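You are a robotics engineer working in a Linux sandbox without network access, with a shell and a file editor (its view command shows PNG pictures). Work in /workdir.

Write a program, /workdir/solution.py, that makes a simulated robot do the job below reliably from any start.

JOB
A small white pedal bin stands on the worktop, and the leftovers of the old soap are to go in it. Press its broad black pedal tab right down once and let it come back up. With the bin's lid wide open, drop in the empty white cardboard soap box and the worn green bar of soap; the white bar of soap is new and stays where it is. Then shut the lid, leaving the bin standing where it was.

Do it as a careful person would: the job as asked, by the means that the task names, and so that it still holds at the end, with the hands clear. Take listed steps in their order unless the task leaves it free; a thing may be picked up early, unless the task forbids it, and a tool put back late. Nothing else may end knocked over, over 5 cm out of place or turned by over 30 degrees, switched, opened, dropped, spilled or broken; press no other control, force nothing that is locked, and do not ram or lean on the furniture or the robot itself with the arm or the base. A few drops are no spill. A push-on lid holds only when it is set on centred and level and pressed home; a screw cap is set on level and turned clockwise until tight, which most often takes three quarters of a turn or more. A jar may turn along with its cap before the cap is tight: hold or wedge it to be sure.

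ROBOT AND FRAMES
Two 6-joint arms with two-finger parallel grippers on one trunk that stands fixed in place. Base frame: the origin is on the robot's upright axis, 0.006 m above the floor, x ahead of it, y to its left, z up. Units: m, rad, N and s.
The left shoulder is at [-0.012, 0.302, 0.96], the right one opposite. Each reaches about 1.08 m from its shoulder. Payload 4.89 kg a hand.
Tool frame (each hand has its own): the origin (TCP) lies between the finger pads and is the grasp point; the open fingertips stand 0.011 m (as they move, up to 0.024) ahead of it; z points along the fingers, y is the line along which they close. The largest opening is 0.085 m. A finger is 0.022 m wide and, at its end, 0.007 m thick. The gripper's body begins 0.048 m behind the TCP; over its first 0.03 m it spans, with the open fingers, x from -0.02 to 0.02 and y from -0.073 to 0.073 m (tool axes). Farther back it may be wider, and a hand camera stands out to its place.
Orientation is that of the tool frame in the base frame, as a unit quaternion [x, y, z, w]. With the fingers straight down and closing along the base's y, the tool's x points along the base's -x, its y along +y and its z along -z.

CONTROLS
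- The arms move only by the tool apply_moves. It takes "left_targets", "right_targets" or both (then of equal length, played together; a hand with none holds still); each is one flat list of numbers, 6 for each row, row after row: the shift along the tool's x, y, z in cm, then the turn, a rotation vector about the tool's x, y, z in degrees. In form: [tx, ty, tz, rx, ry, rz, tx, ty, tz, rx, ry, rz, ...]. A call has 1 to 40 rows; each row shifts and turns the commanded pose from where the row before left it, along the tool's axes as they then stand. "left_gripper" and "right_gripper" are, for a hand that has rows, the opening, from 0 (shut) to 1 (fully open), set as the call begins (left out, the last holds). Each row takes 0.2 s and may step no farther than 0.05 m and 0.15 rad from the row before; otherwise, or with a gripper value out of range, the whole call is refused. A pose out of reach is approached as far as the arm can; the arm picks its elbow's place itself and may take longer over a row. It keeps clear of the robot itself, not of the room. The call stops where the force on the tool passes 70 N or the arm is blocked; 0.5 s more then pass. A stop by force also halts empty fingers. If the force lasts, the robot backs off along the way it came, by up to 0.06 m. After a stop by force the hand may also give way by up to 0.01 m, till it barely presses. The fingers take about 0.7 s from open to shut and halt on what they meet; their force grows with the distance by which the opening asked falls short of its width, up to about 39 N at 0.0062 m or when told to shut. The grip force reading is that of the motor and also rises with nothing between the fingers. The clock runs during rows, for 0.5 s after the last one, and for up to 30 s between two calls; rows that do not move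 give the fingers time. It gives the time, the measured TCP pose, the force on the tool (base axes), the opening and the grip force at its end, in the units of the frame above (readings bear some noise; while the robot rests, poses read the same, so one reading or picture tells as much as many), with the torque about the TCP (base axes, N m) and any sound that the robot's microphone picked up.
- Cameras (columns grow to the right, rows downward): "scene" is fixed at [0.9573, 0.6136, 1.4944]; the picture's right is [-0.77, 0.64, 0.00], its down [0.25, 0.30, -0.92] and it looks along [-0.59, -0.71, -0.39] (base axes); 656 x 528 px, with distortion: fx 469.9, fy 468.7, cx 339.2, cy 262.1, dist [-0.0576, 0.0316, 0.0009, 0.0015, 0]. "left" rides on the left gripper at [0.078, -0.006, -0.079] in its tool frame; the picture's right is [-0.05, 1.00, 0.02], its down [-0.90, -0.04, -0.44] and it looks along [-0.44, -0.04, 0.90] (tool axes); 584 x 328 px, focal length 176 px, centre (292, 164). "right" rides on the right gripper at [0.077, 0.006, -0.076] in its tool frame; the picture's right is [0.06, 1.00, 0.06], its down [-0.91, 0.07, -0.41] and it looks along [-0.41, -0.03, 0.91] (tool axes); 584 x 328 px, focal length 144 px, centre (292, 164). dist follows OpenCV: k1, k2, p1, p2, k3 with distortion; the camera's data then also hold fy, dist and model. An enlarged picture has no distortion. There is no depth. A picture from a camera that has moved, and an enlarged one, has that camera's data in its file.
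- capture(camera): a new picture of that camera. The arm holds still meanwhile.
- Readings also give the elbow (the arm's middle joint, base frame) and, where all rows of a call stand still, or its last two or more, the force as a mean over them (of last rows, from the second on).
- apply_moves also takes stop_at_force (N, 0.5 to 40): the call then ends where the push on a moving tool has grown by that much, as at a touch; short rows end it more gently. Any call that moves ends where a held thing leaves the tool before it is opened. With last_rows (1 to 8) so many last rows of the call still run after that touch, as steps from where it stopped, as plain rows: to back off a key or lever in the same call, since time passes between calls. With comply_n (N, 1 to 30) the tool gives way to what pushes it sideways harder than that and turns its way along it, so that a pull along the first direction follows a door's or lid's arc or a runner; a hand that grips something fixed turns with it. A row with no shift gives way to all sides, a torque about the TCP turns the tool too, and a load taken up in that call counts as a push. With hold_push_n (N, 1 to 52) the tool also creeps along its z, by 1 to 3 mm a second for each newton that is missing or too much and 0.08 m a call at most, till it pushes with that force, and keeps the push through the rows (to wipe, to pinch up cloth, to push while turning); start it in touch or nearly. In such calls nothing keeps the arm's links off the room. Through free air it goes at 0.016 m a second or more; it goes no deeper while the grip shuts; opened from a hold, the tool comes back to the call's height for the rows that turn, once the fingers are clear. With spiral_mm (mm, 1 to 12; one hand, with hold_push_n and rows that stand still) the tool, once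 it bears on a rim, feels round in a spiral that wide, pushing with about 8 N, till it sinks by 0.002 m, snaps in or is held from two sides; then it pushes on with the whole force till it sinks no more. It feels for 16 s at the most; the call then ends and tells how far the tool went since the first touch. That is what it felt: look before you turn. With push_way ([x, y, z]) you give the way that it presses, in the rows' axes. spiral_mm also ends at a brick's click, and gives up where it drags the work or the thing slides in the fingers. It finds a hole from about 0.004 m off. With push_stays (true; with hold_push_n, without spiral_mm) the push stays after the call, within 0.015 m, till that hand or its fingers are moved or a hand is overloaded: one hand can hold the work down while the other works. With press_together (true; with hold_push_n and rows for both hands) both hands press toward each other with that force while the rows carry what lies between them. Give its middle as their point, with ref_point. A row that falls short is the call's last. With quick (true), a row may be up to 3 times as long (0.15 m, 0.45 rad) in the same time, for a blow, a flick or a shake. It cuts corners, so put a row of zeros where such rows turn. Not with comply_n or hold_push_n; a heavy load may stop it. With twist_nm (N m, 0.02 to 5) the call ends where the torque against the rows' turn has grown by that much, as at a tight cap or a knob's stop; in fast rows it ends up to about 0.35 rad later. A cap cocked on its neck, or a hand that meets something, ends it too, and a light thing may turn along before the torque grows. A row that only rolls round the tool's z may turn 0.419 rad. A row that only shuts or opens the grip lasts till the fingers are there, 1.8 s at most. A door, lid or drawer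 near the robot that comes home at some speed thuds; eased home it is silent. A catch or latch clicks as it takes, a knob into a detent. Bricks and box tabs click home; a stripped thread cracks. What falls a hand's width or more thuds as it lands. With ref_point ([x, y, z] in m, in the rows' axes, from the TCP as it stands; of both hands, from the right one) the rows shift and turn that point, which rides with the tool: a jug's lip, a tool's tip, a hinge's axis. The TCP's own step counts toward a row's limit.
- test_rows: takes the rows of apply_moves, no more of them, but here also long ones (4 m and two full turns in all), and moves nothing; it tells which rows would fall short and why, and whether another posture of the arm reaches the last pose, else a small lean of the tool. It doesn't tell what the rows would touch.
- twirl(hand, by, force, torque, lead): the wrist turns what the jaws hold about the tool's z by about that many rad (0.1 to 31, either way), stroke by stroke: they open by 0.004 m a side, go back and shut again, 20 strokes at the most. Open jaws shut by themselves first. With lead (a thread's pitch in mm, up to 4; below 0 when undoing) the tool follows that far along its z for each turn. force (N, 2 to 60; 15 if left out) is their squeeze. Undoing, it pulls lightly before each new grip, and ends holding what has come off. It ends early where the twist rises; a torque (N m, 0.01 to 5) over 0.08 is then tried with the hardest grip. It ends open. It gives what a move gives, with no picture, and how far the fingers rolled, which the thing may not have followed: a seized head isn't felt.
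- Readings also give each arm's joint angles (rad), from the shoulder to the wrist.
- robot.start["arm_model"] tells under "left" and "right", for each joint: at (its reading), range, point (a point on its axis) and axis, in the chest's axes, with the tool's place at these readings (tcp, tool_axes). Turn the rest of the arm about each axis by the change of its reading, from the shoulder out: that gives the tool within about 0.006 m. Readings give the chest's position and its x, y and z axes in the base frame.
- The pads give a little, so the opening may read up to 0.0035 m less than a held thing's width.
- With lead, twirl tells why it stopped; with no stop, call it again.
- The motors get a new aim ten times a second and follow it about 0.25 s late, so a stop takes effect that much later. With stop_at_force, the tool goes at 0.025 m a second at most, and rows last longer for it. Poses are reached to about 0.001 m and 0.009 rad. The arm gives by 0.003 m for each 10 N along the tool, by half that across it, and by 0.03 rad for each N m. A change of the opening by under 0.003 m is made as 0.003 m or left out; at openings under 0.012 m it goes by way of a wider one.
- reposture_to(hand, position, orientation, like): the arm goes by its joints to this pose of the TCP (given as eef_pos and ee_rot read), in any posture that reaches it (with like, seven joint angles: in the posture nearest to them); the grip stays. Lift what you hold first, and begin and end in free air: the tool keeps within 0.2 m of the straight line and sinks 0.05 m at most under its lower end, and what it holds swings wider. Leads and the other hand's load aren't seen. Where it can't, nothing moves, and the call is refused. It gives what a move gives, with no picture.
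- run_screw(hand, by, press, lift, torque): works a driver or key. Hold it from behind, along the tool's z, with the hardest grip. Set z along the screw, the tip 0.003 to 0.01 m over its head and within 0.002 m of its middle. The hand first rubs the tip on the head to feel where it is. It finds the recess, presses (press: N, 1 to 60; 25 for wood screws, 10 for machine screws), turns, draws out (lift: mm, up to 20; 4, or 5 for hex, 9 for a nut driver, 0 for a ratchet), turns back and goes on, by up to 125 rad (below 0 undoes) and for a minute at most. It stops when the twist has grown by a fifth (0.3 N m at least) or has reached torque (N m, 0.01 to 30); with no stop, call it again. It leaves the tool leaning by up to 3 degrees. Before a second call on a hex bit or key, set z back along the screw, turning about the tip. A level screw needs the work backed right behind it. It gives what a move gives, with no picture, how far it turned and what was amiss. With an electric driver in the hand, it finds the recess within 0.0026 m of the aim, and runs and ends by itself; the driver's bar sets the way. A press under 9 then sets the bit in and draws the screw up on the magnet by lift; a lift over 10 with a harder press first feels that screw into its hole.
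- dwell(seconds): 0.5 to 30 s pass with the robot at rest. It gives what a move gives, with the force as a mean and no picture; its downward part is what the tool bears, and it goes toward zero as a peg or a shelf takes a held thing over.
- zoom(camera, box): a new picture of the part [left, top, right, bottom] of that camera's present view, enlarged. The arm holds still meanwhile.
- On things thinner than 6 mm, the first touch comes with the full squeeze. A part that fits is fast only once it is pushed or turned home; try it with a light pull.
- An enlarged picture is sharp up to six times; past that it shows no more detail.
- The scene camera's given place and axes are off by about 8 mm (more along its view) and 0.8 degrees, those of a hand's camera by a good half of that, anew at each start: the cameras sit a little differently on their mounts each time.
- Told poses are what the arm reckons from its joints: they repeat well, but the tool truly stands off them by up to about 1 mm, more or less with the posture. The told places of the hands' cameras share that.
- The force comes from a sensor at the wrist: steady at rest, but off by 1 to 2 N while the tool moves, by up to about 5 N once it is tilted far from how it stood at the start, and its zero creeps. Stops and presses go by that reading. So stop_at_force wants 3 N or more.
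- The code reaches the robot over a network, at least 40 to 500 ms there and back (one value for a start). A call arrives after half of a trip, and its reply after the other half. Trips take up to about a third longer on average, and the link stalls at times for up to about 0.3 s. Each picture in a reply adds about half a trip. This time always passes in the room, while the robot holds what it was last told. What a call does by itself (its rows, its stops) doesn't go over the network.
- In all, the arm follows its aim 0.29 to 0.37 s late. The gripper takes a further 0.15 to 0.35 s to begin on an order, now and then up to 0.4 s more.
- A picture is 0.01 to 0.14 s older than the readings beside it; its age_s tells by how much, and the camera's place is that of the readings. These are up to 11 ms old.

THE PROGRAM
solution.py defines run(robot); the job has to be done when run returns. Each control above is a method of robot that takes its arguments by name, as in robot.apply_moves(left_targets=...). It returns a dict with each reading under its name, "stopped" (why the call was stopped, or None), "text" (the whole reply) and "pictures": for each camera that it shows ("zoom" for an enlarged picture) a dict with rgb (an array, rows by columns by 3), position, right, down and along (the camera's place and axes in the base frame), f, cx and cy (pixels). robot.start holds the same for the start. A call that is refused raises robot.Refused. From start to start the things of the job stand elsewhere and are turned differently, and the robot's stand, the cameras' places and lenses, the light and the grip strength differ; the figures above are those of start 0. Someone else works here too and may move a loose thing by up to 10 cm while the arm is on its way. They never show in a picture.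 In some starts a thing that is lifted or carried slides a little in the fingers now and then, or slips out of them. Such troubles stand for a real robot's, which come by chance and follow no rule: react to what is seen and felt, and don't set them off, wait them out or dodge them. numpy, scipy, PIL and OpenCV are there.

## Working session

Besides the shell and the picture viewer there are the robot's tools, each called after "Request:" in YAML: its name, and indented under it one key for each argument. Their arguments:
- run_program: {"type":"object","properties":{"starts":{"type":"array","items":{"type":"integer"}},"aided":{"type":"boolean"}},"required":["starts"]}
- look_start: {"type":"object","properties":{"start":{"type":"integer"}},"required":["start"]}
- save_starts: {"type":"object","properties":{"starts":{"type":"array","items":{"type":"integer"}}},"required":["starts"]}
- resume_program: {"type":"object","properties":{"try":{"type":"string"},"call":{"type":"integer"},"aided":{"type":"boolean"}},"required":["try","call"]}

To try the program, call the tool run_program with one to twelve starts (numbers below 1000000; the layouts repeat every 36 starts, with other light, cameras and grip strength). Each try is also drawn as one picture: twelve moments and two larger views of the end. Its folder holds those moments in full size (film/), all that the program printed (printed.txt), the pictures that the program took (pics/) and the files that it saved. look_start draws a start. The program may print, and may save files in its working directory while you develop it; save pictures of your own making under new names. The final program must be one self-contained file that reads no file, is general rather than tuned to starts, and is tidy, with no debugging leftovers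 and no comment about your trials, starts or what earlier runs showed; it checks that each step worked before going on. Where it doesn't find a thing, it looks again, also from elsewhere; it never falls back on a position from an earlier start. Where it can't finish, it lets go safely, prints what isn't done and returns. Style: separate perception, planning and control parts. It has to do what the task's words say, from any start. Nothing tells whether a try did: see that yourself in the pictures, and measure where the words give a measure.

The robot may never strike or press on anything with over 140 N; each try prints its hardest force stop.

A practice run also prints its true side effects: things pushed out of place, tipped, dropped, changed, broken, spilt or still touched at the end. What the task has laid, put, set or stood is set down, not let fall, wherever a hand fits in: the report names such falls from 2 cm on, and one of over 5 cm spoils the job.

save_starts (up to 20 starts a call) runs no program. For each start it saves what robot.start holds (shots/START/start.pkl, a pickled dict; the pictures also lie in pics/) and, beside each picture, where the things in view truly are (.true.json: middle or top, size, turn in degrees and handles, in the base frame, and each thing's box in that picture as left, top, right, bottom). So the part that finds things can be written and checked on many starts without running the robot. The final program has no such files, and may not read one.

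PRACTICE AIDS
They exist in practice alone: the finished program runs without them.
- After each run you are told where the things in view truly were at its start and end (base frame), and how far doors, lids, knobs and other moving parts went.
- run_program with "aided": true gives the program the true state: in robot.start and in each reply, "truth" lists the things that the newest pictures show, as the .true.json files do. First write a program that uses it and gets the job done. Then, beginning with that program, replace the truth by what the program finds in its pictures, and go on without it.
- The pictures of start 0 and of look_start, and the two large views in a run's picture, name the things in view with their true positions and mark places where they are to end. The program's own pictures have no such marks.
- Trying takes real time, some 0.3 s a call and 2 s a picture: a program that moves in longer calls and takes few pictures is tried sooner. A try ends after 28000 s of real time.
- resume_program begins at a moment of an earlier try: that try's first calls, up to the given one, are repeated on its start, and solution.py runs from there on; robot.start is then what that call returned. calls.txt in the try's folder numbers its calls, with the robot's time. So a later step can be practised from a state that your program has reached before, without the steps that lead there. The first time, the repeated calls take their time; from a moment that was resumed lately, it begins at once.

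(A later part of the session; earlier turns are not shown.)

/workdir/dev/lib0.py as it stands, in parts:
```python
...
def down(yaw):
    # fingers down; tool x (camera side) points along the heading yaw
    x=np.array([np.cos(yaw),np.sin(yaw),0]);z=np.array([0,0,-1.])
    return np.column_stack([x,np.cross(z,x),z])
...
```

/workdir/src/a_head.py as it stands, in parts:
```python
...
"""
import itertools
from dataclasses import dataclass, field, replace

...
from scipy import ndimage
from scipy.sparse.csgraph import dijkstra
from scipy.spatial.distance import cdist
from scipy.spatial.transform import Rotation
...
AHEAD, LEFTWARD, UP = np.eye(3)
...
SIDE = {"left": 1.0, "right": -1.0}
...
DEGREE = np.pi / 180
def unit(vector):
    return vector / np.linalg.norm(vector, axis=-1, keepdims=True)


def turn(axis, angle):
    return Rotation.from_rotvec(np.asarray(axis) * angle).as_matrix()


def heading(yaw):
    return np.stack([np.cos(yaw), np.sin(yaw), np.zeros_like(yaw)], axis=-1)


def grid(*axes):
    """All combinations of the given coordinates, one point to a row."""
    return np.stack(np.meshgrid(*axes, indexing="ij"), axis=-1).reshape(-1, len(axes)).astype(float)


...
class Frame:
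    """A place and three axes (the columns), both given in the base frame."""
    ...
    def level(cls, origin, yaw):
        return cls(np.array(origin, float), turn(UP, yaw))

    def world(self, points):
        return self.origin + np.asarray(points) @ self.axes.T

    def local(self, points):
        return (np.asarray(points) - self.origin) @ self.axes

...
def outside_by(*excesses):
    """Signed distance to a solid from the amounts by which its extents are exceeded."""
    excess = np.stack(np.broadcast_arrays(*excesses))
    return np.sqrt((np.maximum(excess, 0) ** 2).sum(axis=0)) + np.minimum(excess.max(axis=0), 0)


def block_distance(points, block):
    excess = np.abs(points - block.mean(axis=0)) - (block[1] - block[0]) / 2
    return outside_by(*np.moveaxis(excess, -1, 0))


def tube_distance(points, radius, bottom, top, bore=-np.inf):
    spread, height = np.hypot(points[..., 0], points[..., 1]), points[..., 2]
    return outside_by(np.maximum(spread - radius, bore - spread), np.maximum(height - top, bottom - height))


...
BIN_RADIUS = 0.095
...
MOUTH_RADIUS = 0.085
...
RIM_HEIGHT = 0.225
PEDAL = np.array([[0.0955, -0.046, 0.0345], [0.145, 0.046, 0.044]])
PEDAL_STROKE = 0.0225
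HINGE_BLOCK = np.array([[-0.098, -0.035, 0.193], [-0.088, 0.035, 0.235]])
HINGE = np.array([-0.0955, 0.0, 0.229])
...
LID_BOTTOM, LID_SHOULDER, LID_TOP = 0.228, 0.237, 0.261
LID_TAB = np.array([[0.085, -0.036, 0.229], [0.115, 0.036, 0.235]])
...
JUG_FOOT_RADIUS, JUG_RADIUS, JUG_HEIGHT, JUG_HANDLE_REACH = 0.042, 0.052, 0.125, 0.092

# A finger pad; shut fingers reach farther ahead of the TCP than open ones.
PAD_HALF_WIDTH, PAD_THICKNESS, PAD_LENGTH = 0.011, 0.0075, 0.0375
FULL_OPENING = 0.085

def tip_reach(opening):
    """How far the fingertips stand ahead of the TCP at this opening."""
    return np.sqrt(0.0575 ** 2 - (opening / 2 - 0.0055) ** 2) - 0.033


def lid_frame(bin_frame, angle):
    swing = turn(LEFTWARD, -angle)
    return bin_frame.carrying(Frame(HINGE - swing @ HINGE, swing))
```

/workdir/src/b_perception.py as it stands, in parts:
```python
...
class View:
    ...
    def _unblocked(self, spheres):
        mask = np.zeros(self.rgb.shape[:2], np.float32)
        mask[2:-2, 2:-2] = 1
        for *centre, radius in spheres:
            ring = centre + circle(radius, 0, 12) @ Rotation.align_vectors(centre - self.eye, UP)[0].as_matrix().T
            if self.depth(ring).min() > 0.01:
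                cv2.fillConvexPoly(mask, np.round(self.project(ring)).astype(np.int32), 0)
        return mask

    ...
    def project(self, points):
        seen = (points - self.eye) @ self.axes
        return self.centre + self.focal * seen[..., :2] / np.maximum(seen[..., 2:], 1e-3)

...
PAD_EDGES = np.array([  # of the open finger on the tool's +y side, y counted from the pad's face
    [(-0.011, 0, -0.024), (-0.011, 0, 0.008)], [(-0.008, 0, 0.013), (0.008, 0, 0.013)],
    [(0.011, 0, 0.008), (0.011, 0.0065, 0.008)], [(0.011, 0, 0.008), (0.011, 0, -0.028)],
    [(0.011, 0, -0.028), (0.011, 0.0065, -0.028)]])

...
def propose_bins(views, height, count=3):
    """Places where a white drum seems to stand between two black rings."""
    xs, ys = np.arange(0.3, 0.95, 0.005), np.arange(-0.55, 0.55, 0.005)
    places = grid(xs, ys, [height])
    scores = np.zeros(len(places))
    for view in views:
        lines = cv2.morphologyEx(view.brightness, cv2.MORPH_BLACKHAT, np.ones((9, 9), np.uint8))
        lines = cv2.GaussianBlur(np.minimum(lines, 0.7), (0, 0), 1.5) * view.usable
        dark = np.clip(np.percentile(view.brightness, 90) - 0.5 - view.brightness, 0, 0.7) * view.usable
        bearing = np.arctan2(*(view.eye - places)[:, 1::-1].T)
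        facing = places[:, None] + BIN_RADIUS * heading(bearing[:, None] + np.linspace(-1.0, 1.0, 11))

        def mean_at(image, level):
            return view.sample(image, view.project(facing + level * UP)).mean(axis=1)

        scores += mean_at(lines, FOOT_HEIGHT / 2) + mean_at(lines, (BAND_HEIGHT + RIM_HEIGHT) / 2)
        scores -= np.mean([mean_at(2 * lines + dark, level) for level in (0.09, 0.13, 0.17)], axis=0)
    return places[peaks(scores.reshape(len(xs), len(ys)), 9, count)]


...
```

View /workdir/dev/m2.png

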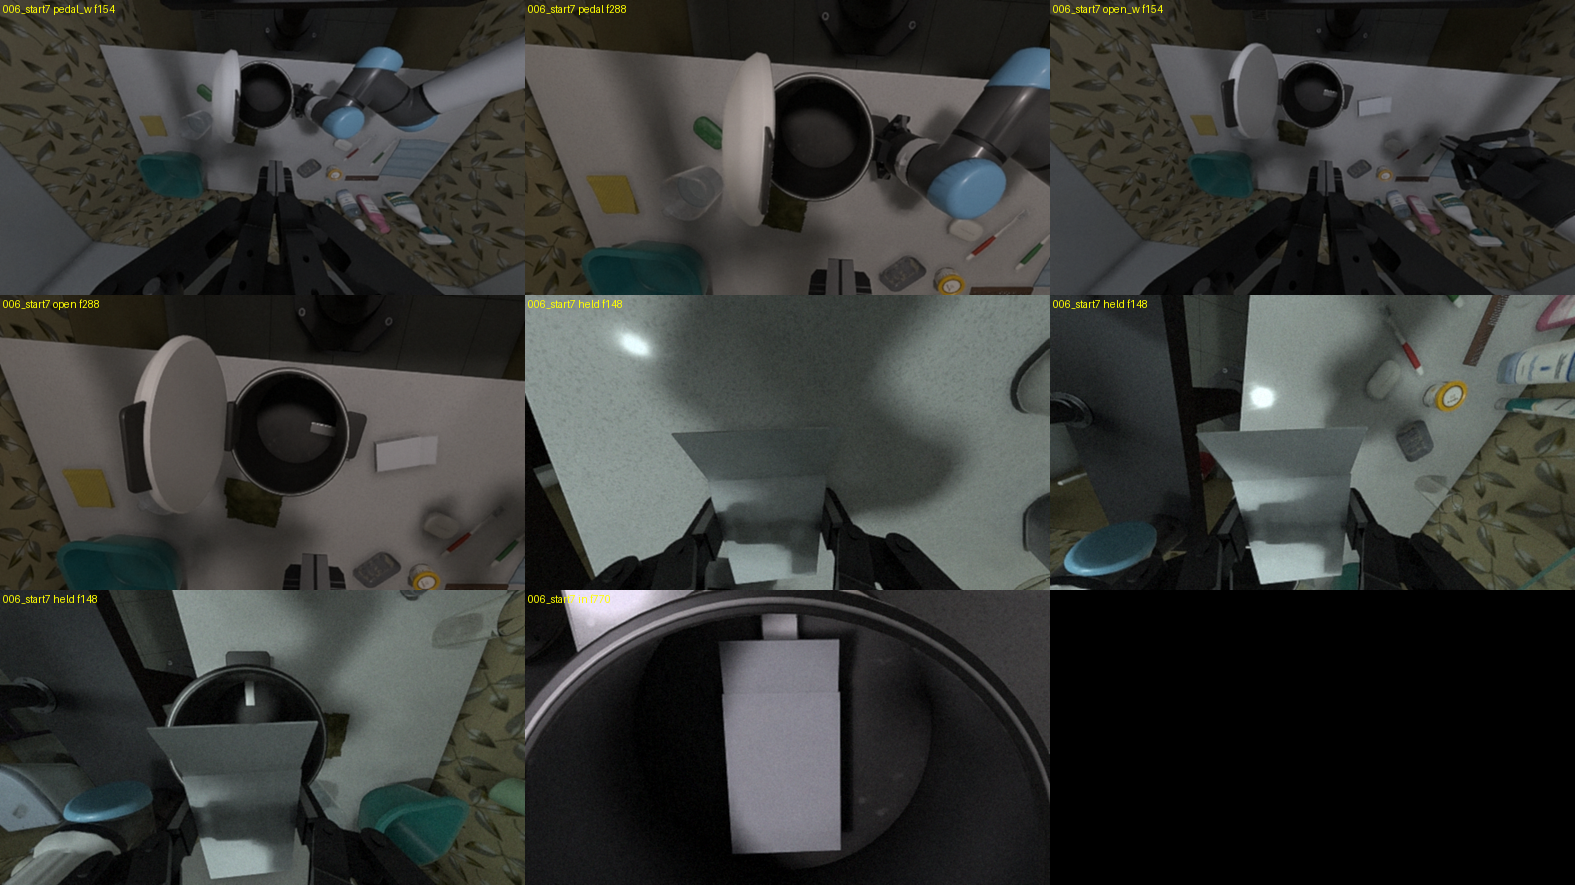

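View /workdir/dev/m1.png

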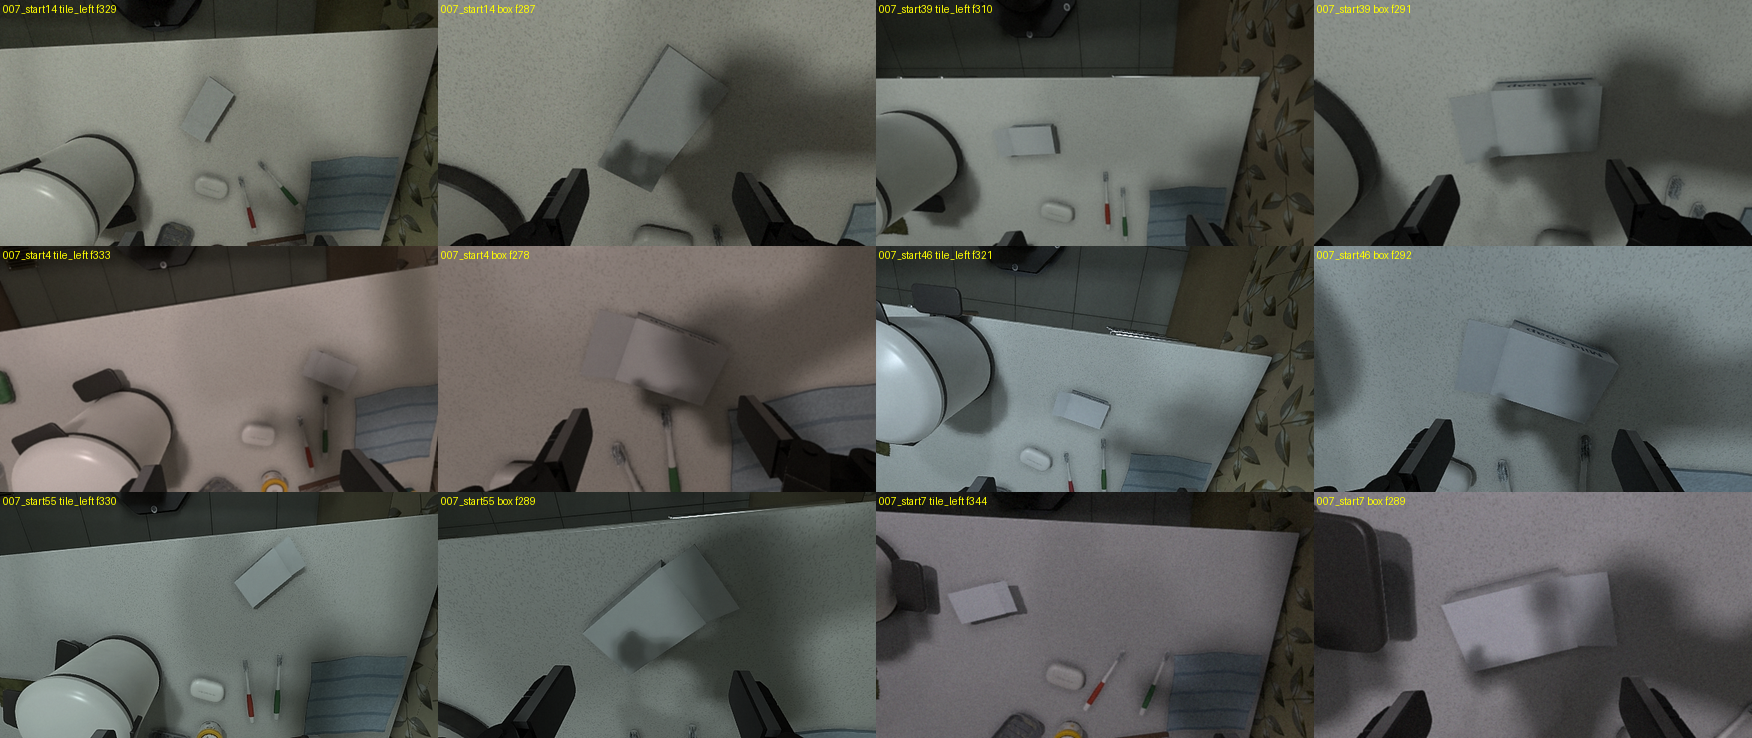

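```bash
cd /workdir && cat > src/c_planning.py <<'E'
# =============================================================================
# Planning
# =============================================================================

# The right arm; the left one is its mirror image at the same joint angles.
SHOULDER = np.array([0.06, -0.42, 0.96])
UPPER_ARM, FOREARM, WRIST_OFFSET, WRIST_LINK, HAND_LENGTH = 0.425, 0.392, 0.134, 0.100, 0.242
JOINT_RANGE = np.array([[-1.3, -1.2, 0.3, -1.0, 0.4, -2.9], [1.8, 1.8, 2.65, 4.6, 2.75, 2.9]])
JOINT_LEVERS = np.array([0.7, 0.7, 0.55, 0.3, 0.27, 0.11])
FINGERS_DOWN = np.diag([1.0, -1.0, -1.0])
CAMERA_PLACE, CLEAR_SIGHT = np.array([0.08, 0.0, -0.08]), unit(np.array([-0.14, 0.0, 1.0]))
PAD_SPHERES = 16

# Room left for the things that aren't located one by one.
LOW_CLUTTER, TALL_CLUTTER, WALL_CLUTTER = 0.045, 0.13, 0.17
WORKING_GAP, TRAVEL_GAP = 0.006, 0.03
HOVER_HEIGHT = TALL_CLUTTER + TRAVEL_GAP


class Setback(Exception):
    """A step of the job can't be planned, or didn't work."""


def hand_spheres(opening):
    """Spheres (x, y, z, radius) that fill the hand, in its tool frame; the pads come first."""
    tip, half = tip_reach(opening), opening / 2
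    knuckle = -0.064 - 0.023 * opening / FULL_OPENING
    quarter = [(0.005, half + 0.002, tip - back, 0.006) for back in (0.006, 0.015, 0.024, 0.033)]
    quarter += [(0.012, half + 0.008, tip - 0.045, 0.009), (0.006, half + 0.026, tip - 0.051, 0.009),
                (0.010, half / 2 + 0.011, tip / 2 - 0.061, 0.012)]
    side = [(0, half / 2 + 0.041, (tip - 0.051 + knuckle) / 2, 0.013), (0, 0.055, knuckle, 0.014)]
    body = [(0, 0, -0.09, 0.04), (0, 0, -0.125, 0.042), (0, 0, -0.16, 0.044), (0, 0, -0.2, 0.044),
            (0, 0, -0.255, 0.053), (0.087, 0, -0.092, 0.026), (0.055, 0, -0.115, 0.025), (-0.04, 0, -0.095, 0.026)]
    return np.array([(x * a, y * b, z, r) for x, y, z, r in quarter for a in (1, -1) for b in (1, -1)]
                    + [(x, y * b, z, r) for x, y, z, r in side for b in (1, -1)] + body)


def placed(points, origins, axes):
    """The same points in each of many frames."""
    return origins[..., None, :] + points @ np.swapaxes(axes, -1, -2)


@dataclass(frozen=True)
class Arm:
    """An arm's state and kinematics.  The methods take any number of postures or poses at once."""

    hand: str
    joints: np.ndarray
    opening: float
    load: np.ndarray  # spheres in the tool frame

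    @property
    def mirror(self):
        return np.array([1.0, -SIDE[self.hand], 1.0])

    def _chain(self, joints):
        pan, lift, bend, pitch, yaw, roll = np.moveaxis(joints[..., None], -2, 0)
        out, across = heading(pan[..., 0]), heading(pan[..., 0] + np.pi / 2)
        elbow = SHOULDER + UPPER_ARM * (np.sin(lift) * out + np.cos(lift) * UP)
        wrist = elbow + FOREARM * (np.sin(lift + bend) * out + np.cos(lift + bend) * UP)
        link = np.cos(lift + bend - pitch) * out - np.sin(lift + bend - pitch) * UP
        z = np.cos(yaw) * across + np.sin(yaw) * np.cross(across, link)
        x = -np.cos(roll) * link - np.sin(roll) * np.cross(z, link)
        return [part * self.mirror for part in (elbow, wrist, across, link, x, z)]

    def pose(self, joints):
        """The tool's origin and axes."""
        _, wrist, across, link, x, z = self._chain(joints)
        origin = wrist + WRIST_OFFSET * across + WRIST_LINK * link + HAND_LENGTH * z
        return origin, np.stack([x, np.cross(z, x), z], axis=-1)

    def posture(self, origins, axes):
        """The joint angles that give these tool poses; NaN where they are out of reach."""
        x, z = axes[..., 0] * self.mirror, axes[..., 2] * self.mirror
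        centre = origins * self.mirror - HAND_LENGTH * z - SHOULDER
        spread = np.maximum(np.hypot(centre[..., 0], centre[..., 1]), WRIST_OFFSET)
        pan = np.arctan2(centre[..., 1], centre[..., 0]) - np.arcsin(WRIST_OFFSET / spread)
        out, across = heading(pan), heading(pan + np.pi / 2)
        link = unit(np.cross(z, across) + 1e-12)
        wrist = centre - WRIST_LINK * link
        reach, rise = dot(wrist, out), wrist[..., 2]
        bend = np.arccos(np.clip((reach ** 2 + rise ** 2 - UPPER_ARM ** 2 - FOREARM ** 2)
                                 / (2 * UPPER_ARM * FOREARM), -1, 1))
        lift = np.arctan2(reach, rise) - np.arctan2(FOREARM * np.sin(bend), UPPER_ARM + FOREARM * np.cos(bend))
        pitch = lift + bend - np.arctan2(-link[..., 2], dot(link, out))
        roll = np.arctan2(-dot(x, np.cross(z, link)), -dot(x, link))
        joints = np.stack([pan, lift, bend, pitch, np.arccos(np.clip(dot(z, across), -1, 1)), roll], axis=-1)
        return np.where(leeway(joints)[..., None] > 0, joints, np.nan)

    def spheres(self, joints):
        """The centres and the radii of spheres that fill the hand, its load and the arm."""
        elbow, wrist, across, link, _, _ = self._chain(joints)
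        shoulder = SHOULDER * self.mirror
        limbs = [(wrist + WRIST_OFFSET * across + share * link, 0.05) for share in (-0.015, 0.045)]
        limbs += [(wrist + share * across, 0.05) for share in (-0.015, 0.03, 0.08)]
        limbs += [(wrist + share * (elbow - wrist), 0.048) for share in np.linspace(0.12, 0.84, 7)]
        limbs += [(elbow + share * across, 0.07) for share in (0.01, 0.08, 0.15)]
        limbs += [(elbow + WRIST_OFFSET * across + share * (shoulder - elbow), 0.065) for share in (0.2, 0.4, 0.6, 0.8)]
        carried = np.vstack([hand_spheres(self.opening), self.load])
        centres = [placed(carried[:, :3], *self.pose(joints)), np.stack([centre for centre, _ in limbs], axis=-2)]
        return np.concatenate(centres, axis=-2), np.r_[carried[:, 3], [radius for _, radius in limbs]]


def leeway(joints):
    """The least angle that any joint has left to its limit."""
    return np.minimum(joints - JOINT_RANGE[0], JOINT_RANGE[1] - joints).min(axis=-1)


def sweep(change):
    """About how far a change of the joint angles moves the hand."""
    return np.linalg.norm(change * JOINT_LEVERS, axis=-1)


def leaning(frame, about_x, about_y, rolls):
    """Tool axes that point down, rolled and then leant about a frame's x and y (degrees), and the leans (rad)."""
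    angles = grid(about_x, about_y, rolls) * DEGREE
    turns = Rotation.from_rotvec(angles * [1, 1, 0]) * Rotation.from_rotvec(angles * UP)
    return frame.axes @ turns.as_matrix() @ FINGERS_DOWN, angles[:, :2]


def lowest_tip(opening, axes):
    """The lowest point of the fingers, from the TCP."""
    pads = hand_spheres(opening)[:PAD_SPHERES]
    bottoms = placed(pads[:, :3], np.zeros(3), axes) - pads[:, 3:] * UP
    return bottoms[np.arange(len(axes)), bottoms[..., 2].argmin(axis=1)]


@dataclass(frozen=True)
class Scene:
    """What is known of the room."""

    worktop: Frame  # the middle of its front edge, x toward the wall
    depth: float
    bin: Frame
    lid_angle: float = 0.0
    jugs: tuple = ()

    @property
    def height(self):
        return self.worktop.origin[2]

    def lid_distance(self, points, least, most):
        """Distance to all that the lid sweeps between two angles."""
        x, y, z = np.moveaxis(self.bin.local(points) - HINGE, -1, 0)
        angle = np.clip(np.arctan2(z - x, z + x) + np.pi / 4, least, most)
        shut = HINGE + np.stack([x * np.cos(angle) + z * np.sin(angle), y, z * np.cos(angle) - x * np.sin(angle)], -1)
        tiers = ((BIN_RADIUS, LID_SHOULDER), (0.086, 0.25), (0.06, LID_TOP))
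        return np.min([block_distance(shut, LID_TAB)]
                      + [tube_distance(shut, radius, LID_BOTTOM, top) for radius, top in tiers], axis=0)

    def distance(self, points, clutter, handled=None):
        """Distance to the nearest solid, apart from the "pedal" or the "lid" while that is handled."""
        inward, _, height = np.moveaxis(self.worktop.local(points), -1, 0)
        at_bin = self.bin.local(points)
        distances = [outside_by(-inward, height - clutter), self.depth - WALL_CLUTTER - inward,
                     tube_distance(at_bin, BIN_RADIUS, 0, RIM_HEIGHT, MOUTH_RADIUS), block_distance(at_bin, HINGE_BLOCK)]
        distances += [tube_distance(points - jug, JUG_RADIUS, 0, JUG_HEIGHT) for jug in self.jugs]
        if handled != "pedal":
            distances.append(block_distance(at_bin, PEDAL))
        if handled != "lid":
            distances.append(self.lid_distance(points, self.lid_angle, self.lid_angle))
        return np.min(distances, axis=0)


@dataclass(frozen=True)
class Plan:
    """Tool poses to pass through in straight lines, and the arm's postures there."""

    hand: str
    poses: list
    postures: np.ndarray
    cost: float


def cheapest(plans, purpose):
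    if not plans:
        raise Setback(f"there is no room to {purpose}")
    return min(plans, key=lambda plan: plan.cost)


@dataclass(frozen=True)
class Planner:
    """Plans for one arm while the other stands still.  Plans come as lists, the best first."""

    scene: Scene
    arm: Arm
    other: Arm

    def with_opening(self, opening):
        return replace(self, arm=replace(self.arm, opening=opening))

    def _distance(self, points, clutter, handled=None):
        centres, radii = self.other.spheres(self.other.joints)
        to_other = (cdist(points.reshape(-1, 3), centres) - radii).min(axis=1).reshape(points.shape[:-1])
        return np.minimum(self.scene.distance(points, clutter, handled), to_other - 0.02)

    def travel_gap(self, joints):
        centres, radii = self.arm.spheres(joints)
        return (self._distance(centres, TALL_CLUTTER) - radii).min(axis=-1)

    def working_gap(self, joints, handled=None):
        """Like travel_gap, but the fingers may go down among the low things."""
        centres, radii = self.arm.spheres(joints)
        return (self._distance(centres, np.where(radii > 0.02, LOW_CLUTTER, -0.05), handled) - radii).min(axis=-1)

    def _rank(self, waypoints, axes, costs, gap_of, least_gap=WORKING_GAP, count=1):
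        """The best of many candidates, each with fixed axes, that are in reach and clear all the way."""
        origins = np.stack(waypoints, axis=1)
        postures = self.arm.posture(origins, axes[:, None])
        usable = np.flatnonzero(np.nan_to_num(np.ptp(postures, axis=1), nan=np.inf).max(axis=1) < 1.5)
        if not len(usable):
            return []
        origins, axes, postures = origins[usable], axes[usable], postures[usable]
        spare = gap_of(postures).min(axis=1) - least_gap
        costs = (costs[usable] + 1.5 * np.exp(-np.maximum(spare, 0) / 0.012)
                 + 0.6 * np.exp(-leeway(postures).min(axis=1) / 0.15) + 0.4 * sweep(postures[:, 0] - self.arm.joints))
        return [Plan(self.arm.hand, [Frame(origin, axes[i]) for origin in origins[i]], postures[i], costs[i])
                for i in sorted(np.flatnonzero(spare > 0), key=costs.__getitem__)[:count]]

    def route(self, goal):
        """Postures that lead to the goal in free air; a load stays over the worktop if it can."""
        ends = np.array([self.arm.joints, goal])
        end_gaps = self.travel_gap(ends)
        random = np.random.default_rng(0)
        vias = ends[0] + random.random((900, 1)) * (ends[1] - ends[0])
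        vias += random.normal(size=vias.shape) * random.uniform(0.1, 0.5, (len(vias), 1))
        nodes = np.vstack([ends, vias[(leeway(vias) > 0) & (self.travel_gap(vias) > TRAVEL_GAP + 0.01)][:200]])
        lengths = sweep(nodes[:, None] - nodes)

        def inward(joints):
            return self.scene.worktop.local(self.arm.pose(joints)[0])[..., 0].min()

        @functools.cache
        def leg(first, last):
            """How far inside the front edge the hand stays between two nodes; NaN if it isn't clear."""
            path = np.linspace(nodes[first], nodes[last], 2 + int(lengths[first, last] / 0.015))
            needed = np.minimum((end_gaps - 0.003 + 0.1 * sweep(path[:, None] - ends)).min(axis=1), TRAVEL_GAP)
            return inward(path) if (self.travel_gap(path) >= needed).all() else np.nan

        totals = lengths[0][:, None] + lengths + lengths[1] + 0.1 * (lengths > 0)
        for limit in ([min(inward(ends) - 0.01, 0.15)] if len(self.arm.load) else []) + [-np.inf]:
            for a, b in zip(*np.unravel_index(np.argsort(totals, axis=None)[:12000], totals.shape)):
                if leg(0, a) > limit and leg(b, 1) > limit and leg(a, b) > limit:
                    return nodes[list(dict.fromkeys((0, a, b, 1)))]
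        raise Setback(f"the {self.arm.hand} arm finds no free way")

    def look(self, target, distance, side=UP, freedom=20):
        """A pose whose camera has the target in free sight, from within `freedom` degrees of a side."""
        leans = np.linspace(-freedom, freedom, 5) * DEGREE
        sides = Rotation.from_rotvec(grid(leans, leans, [0]) @ facing(side).T).apply(unit(side))
        sight_lines = target + sides[:, None] * np.linspace(0.45 * distance, distance, 8)[:, None]
        hidden = np.exp(-np.maximum(self._distance(sight_lines, 0.0).min(axis=1), 0) / 0.04)
        side_costs = 2 * hidden + np.linalg.norm(sides - unit(side), axis=1)
        axes, _ = leaning(self.scene.worktop, range(-60, 61, 15), range(-60, 61, 15), range(0, 360, 30))
        off_centre = np.linalg.norm((np.einsum("si,aij->saj", -sides, axes) - CLEAR_SIGHT) * [1, 0.3, 0.3], axis=-1)
        which_side, which_axes = np.nonzero(off_centre < 0.14)
        axes = axes[which_axes]
        origins = target + distance * sides[which_side] - axes @ CAMERA_PLACE
        costs = side_costs[which_side] + 2 * off_centre[which_side, which_axes]
        return self._rank([origins], axes, costs, self.travel_gap, 0.02)

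    def press(self, count=1):
        """Poses of the shut fingers: hovering, just over the pedal, on it, and with it right down."""
        axes, leans = leaning(self.scene.bin, range(-30, 31, 15), (22, 27, 32, 38), range(0, 360, 15))
        touch = self.scene.bin.world([0.121, 0, PEDAL[1, 2]]) - lowest_tip(0.0, axes)
        over = touch + 0.015 * UP
        hover = over + axes[:, :, 2] / axes[:, 2:, 2] * (HOVER_HEIGHT - PEDAL[1, 2])
        shut = self.with_opening(0.0)
        return shut._rank([hover, over, touch, touch - PEDAL_STROKE * UP], axes, np.abs(leans) @ [0.5, 1.0],
                          lambda joints: shut.working_gap(joints, "pedal"), count=count)

    def swing(self, angles):
        """Poses of the shut fingers: clear of the lid, just off it, and then pushing its edge to each angle."""
        raising = angles[-1] > angles[0]
        axes, leans = leaning(self.scene.bin, range(-75, 76, 15), range(-75, 76, 15), range(0, 360, 30))
        pads = hand_spheres(0.0)[:PAD_SPHERES]
        pushes = []
        for angle in angles[::-1]:
            lid = lid_frame(self.scene.bin, angle)
            away = lid.axes[:, 2] * (-1 if raising else 1)
            origins = lid.world([0.086, 0, LID_BOTTOM]) + 0.05 * away - pads[0, 2] * axes[:, :, 2]
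            for _ in range(3):
                gaps = self.scene.lid_distance(placed(pads[:, :3], origins, axes), angle, angle) - pads[:, 3]
                origins = origins - gaps.min(axis=1)[:, None] * away
            pushes.insert(0, origins)
        off = pushes[0] + 0.02 * away
        most = np.r_[angles[0], angles[0], angles][:, None]
        shut = self.with_opening(0.0)

        def gap_of(joints):
            centres, radii = shut.arm.spheres(joints)
            gaps = self.scene.lid_distance(centres, most if raising else 0.0, most) - radii
            gaps[:, 2:, :PAD_SPHERES] = np.inf
            return np.minimum(gaps.min(axis=-1), shut.working_gap(joints, "lid") - 0.015)

        return shut._rank([off + 0.02 * away - 0.05 * axes[:, :, 2], off, *pushes], axes,
                          0.2 * np.linalg.norm(leans, axis=1), gap_of)

    def grasp(self, item, frame):
        """Poses of the open hand: hovering, halfway down, and round the item."""
        grip, half = grip_of(item, frame)
        opened = self.with_opening(item.approach_opening(half))
        axes, leans = leaning(grip, (-24, -12, 0, 12, 24), range(-45, 46, 15), (0, 180))
        costs = np.abs(leans) @ [2.5, 1.0]
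        tip_height = self.scene.height + max(item.tip_clearance, 2 * half[2] - 0.026)
        plans = []
        for along in (0.0, -0.015, 0.015):
            held = grip.world([along, 0, 0]) * [1, 1, 0] + (tip_height - lowest_tip(2 * half[1], axes)[:, 2:]) * UP
            lift = UP - axes[:, :, 2]
            lift *= (self.scene.height + HOVER_HEIGHT + 0.01 - tip_height) / lift[:, 2:]
            plans += opened._rank([held + lift, held + lift / 2, held], axes, costs + 20 * abs(along), opened.working_gap)
        return sorted(plans, key=lambda plan: plan.cost)

    def drop(self, release_opening):
        """Poses with the load over the bin's mouth, and as deep in it as the hand has room for."""
        axes, leans = leaning(self.scene.bin, range(-45, 46, 15), range(-45, 46, 15), range(0, 360, 20))
        centred = self.scene.bin.world([0, 0, RIM_HEIGHT]) - axes @ self.arm.load[:, :3].mean(axis=0)
        opened = self.with_opening(release_opening)
        plans = []
        for height in (-0.015, 0.005, 0.03, 0.055):
            costs = 0.8 * np.linalg.norm(leans, axis=1) + 14 * height
            plans += opened._rank([centred + 0.07 * UP, centred + height * UP], axes, costs, opened.travel_gap, 0.008)
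        return sorted(plans, key=lambda plan: plan.cost)


def grip_of(item, frame):
    """A level frame whose y crosses the item where it is narrowest as it lies, and the item's half sizes in it."""
    upright = int(np.argmax(np.abs(frame.axes[2])))
    long, short = (axis for axis in range(3) if axis != upright)
    return Frame.level(frame.origin, np.arctan2(*frame.axes[1::-1, long])), item.half[[long, short, upright]]


def load_spheres(item, frame):
    """Spheres that fill an item whose frame is given."""
    radius = item.half[2]
    x, y = item.half[:2] - 0.7 * radius
    centres = frame.world(grid((-x, 0, x + item.overhang), (-y, y), [0]))
    return np.column_stack([centres, np.full(len(centres), radius)])


E
python3 - <<'E'
s=open('/workdir/src/a_head.py').read()
s=s.replace("import itertools\nfrom dataclasses import dataclass, field, replace","import functools\nimport itertools\nfrom dataclasses import dataclass, replace").replace("from scipy.sparse.csgraph import dijkstra\n","")
s=s.replace('''def turn(axis''','''def dot(first, second):
    return (first * second).sum(axis=-1)


def turn(axis''')
s=s.replace('''def heading(yaw)''','''def facing(direction):
    """Some axes whose third one points this way."""
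    z = unit(direction)
    x = unit(np.cross(np.eye(3)[np.argmin(np.abs(z))], z))
    return np.column_stack([x, np.cross(z, x), z])


def heading(yaw)''')
s=s.replace("[[-0.098, -0.035, 0.193], [-0.088, 0.035, 0.235]]","[[-0.0955, -0.035, 0.193], [-0.088, 0.035, 0.235]]")
s=s.replace('''# A finger pad; shut fingers reach farther ahead of the TCP than open ones.
PAD_HALF_WIDTH, PAD_THICKNESS, PAD_LENGTH = 0.011, 0.0075, 0.0375
''','')
open('/workdir/src/a_head.py','w').write(s)
s=open('/workdir/src/b_perception.py').read()
s=s.replace("Rotation.align_vectors(centre - self.eye, UP)[0].as_matrix().T","facing(centre - self.eye).T")
s=s.replace('''    [(-0.011, 0, -0.024), (-0.011, 0, 0.008)], [(-0.008, 0, 0.013), (0.008, 0, 0.013)],
    [(0.011, 0, 0.008), (0.011, 0.0065, 0.008)], [(0.011, 0, 0.008), (0.011, 0, -0.028)],
    [(0.011, 0, -0.028), (0.011, 0.0065, -0.028)]])''','''    [(-0.011, 0, -0.026), (-0.011, 0, 0.006)], [(-0.008, 0, 0.011), (0.008, 0, 0.011)],
    [(0.011, 0, 0.006), (0.011, 0.0065, 0.006)], [(0.011, 0, 0.006), (0.011, 0, -0.030)],
    [(0.011, 0, -0.030), (0.011, 0.0065, -0.030)]])''')
s=s.replace("        facing = places[:, None]","        near_side = places[:, None]").replace("view.project(facing + level * UP)","view.project(near_side + level * UP)")
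open('/workdir/src/b_perception.py','w').write(s)
E
python3 - <<'E'
import json
print(open('/workdir/shots/3/pics/000_scene.true.json').read()[:1500])
E
cat dev/tab.py
```

```text
{"time_s": 0.0, "things": [{"name": "pedal", "centre": [0.653, -0.151, 0.888], "handles": [[0.656, -0.152, 0.893]], "moves": "turns", "axis": [0.21, 0.98, 0.0], "pivot": [0.472, -0.113, 0.885], "now": -0.0, "shut_open": [0.0, 6.0], "box": [414, 363, 438, 393]}, {"name": "pedal bin lid", "centre": [0.537, -0.127, 1.092], "handles": [[0.64, -0.149, 1.08]], "moves": "turns", "axis": [-0.21, -0.98, 0.0], "pivot": [0.443, -0.107, 1.078], "now": -0.0, "shut_open": [0.0, 94.0], "box": [321, 281, 432, 338]}, {"name": "empty soap box", "centre": [0.526, 0.137, 0.873], "size": [0.121, 0.062, 0.047], "yaw": -92.0, "tilt": 0, "foot_top_z": [0.849, 0.896], "box": [272, 324, 317, 360]}, {"name": "pedal bin", "centre": [0.536, -0.127, 0.962], "size": [0.19, 0.19, 0.225], "yaw": 78.0, "tilt": 0, "foot_top_z": [0.849, 1.074], "box": [317, 306, 421, 439]}, {"name": "bar of soap", "centre": [0.422, -0.271, 0.86], "size": [0.079, 0.051, 0.022], "yaw": 121.0, "tilt": 0, "foot_top_z": [0.849, 0.871], "box": [347, 455, 393, 489]}]}
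import json,pickle,sys,glob,os,numpy as np
for s in sorted(int(x) for x in os.listdir('shots')):
    T={}
    for c in ['scene','left','right']:
        for t in json.load(open(f'shots/{s}/pics/000_{c}.true.json'))['things']:
            T.setdefault(t['name'],t)
            if 'box' in t: T[t['name']].setdefault('seen',[]).append(c[0])
    d=pickle.load(open(f'shots/{s}/start.pkl','rb'))
    print('==',s,'L',d['left_eef_pos'],d['left_ee_rot'],'R',d['right_eef_pos'],d['right_ee_rot'],'cam',d['pictures']['scene']['position'],[round(d['pictures'][c]['f']) for c in ['scene','left','right']], d['chest position'])
    for n,t in T.items():
        print('   ',n,{k:v for k,v in t.items() if k not in('name','box','moves','tilt')})
```

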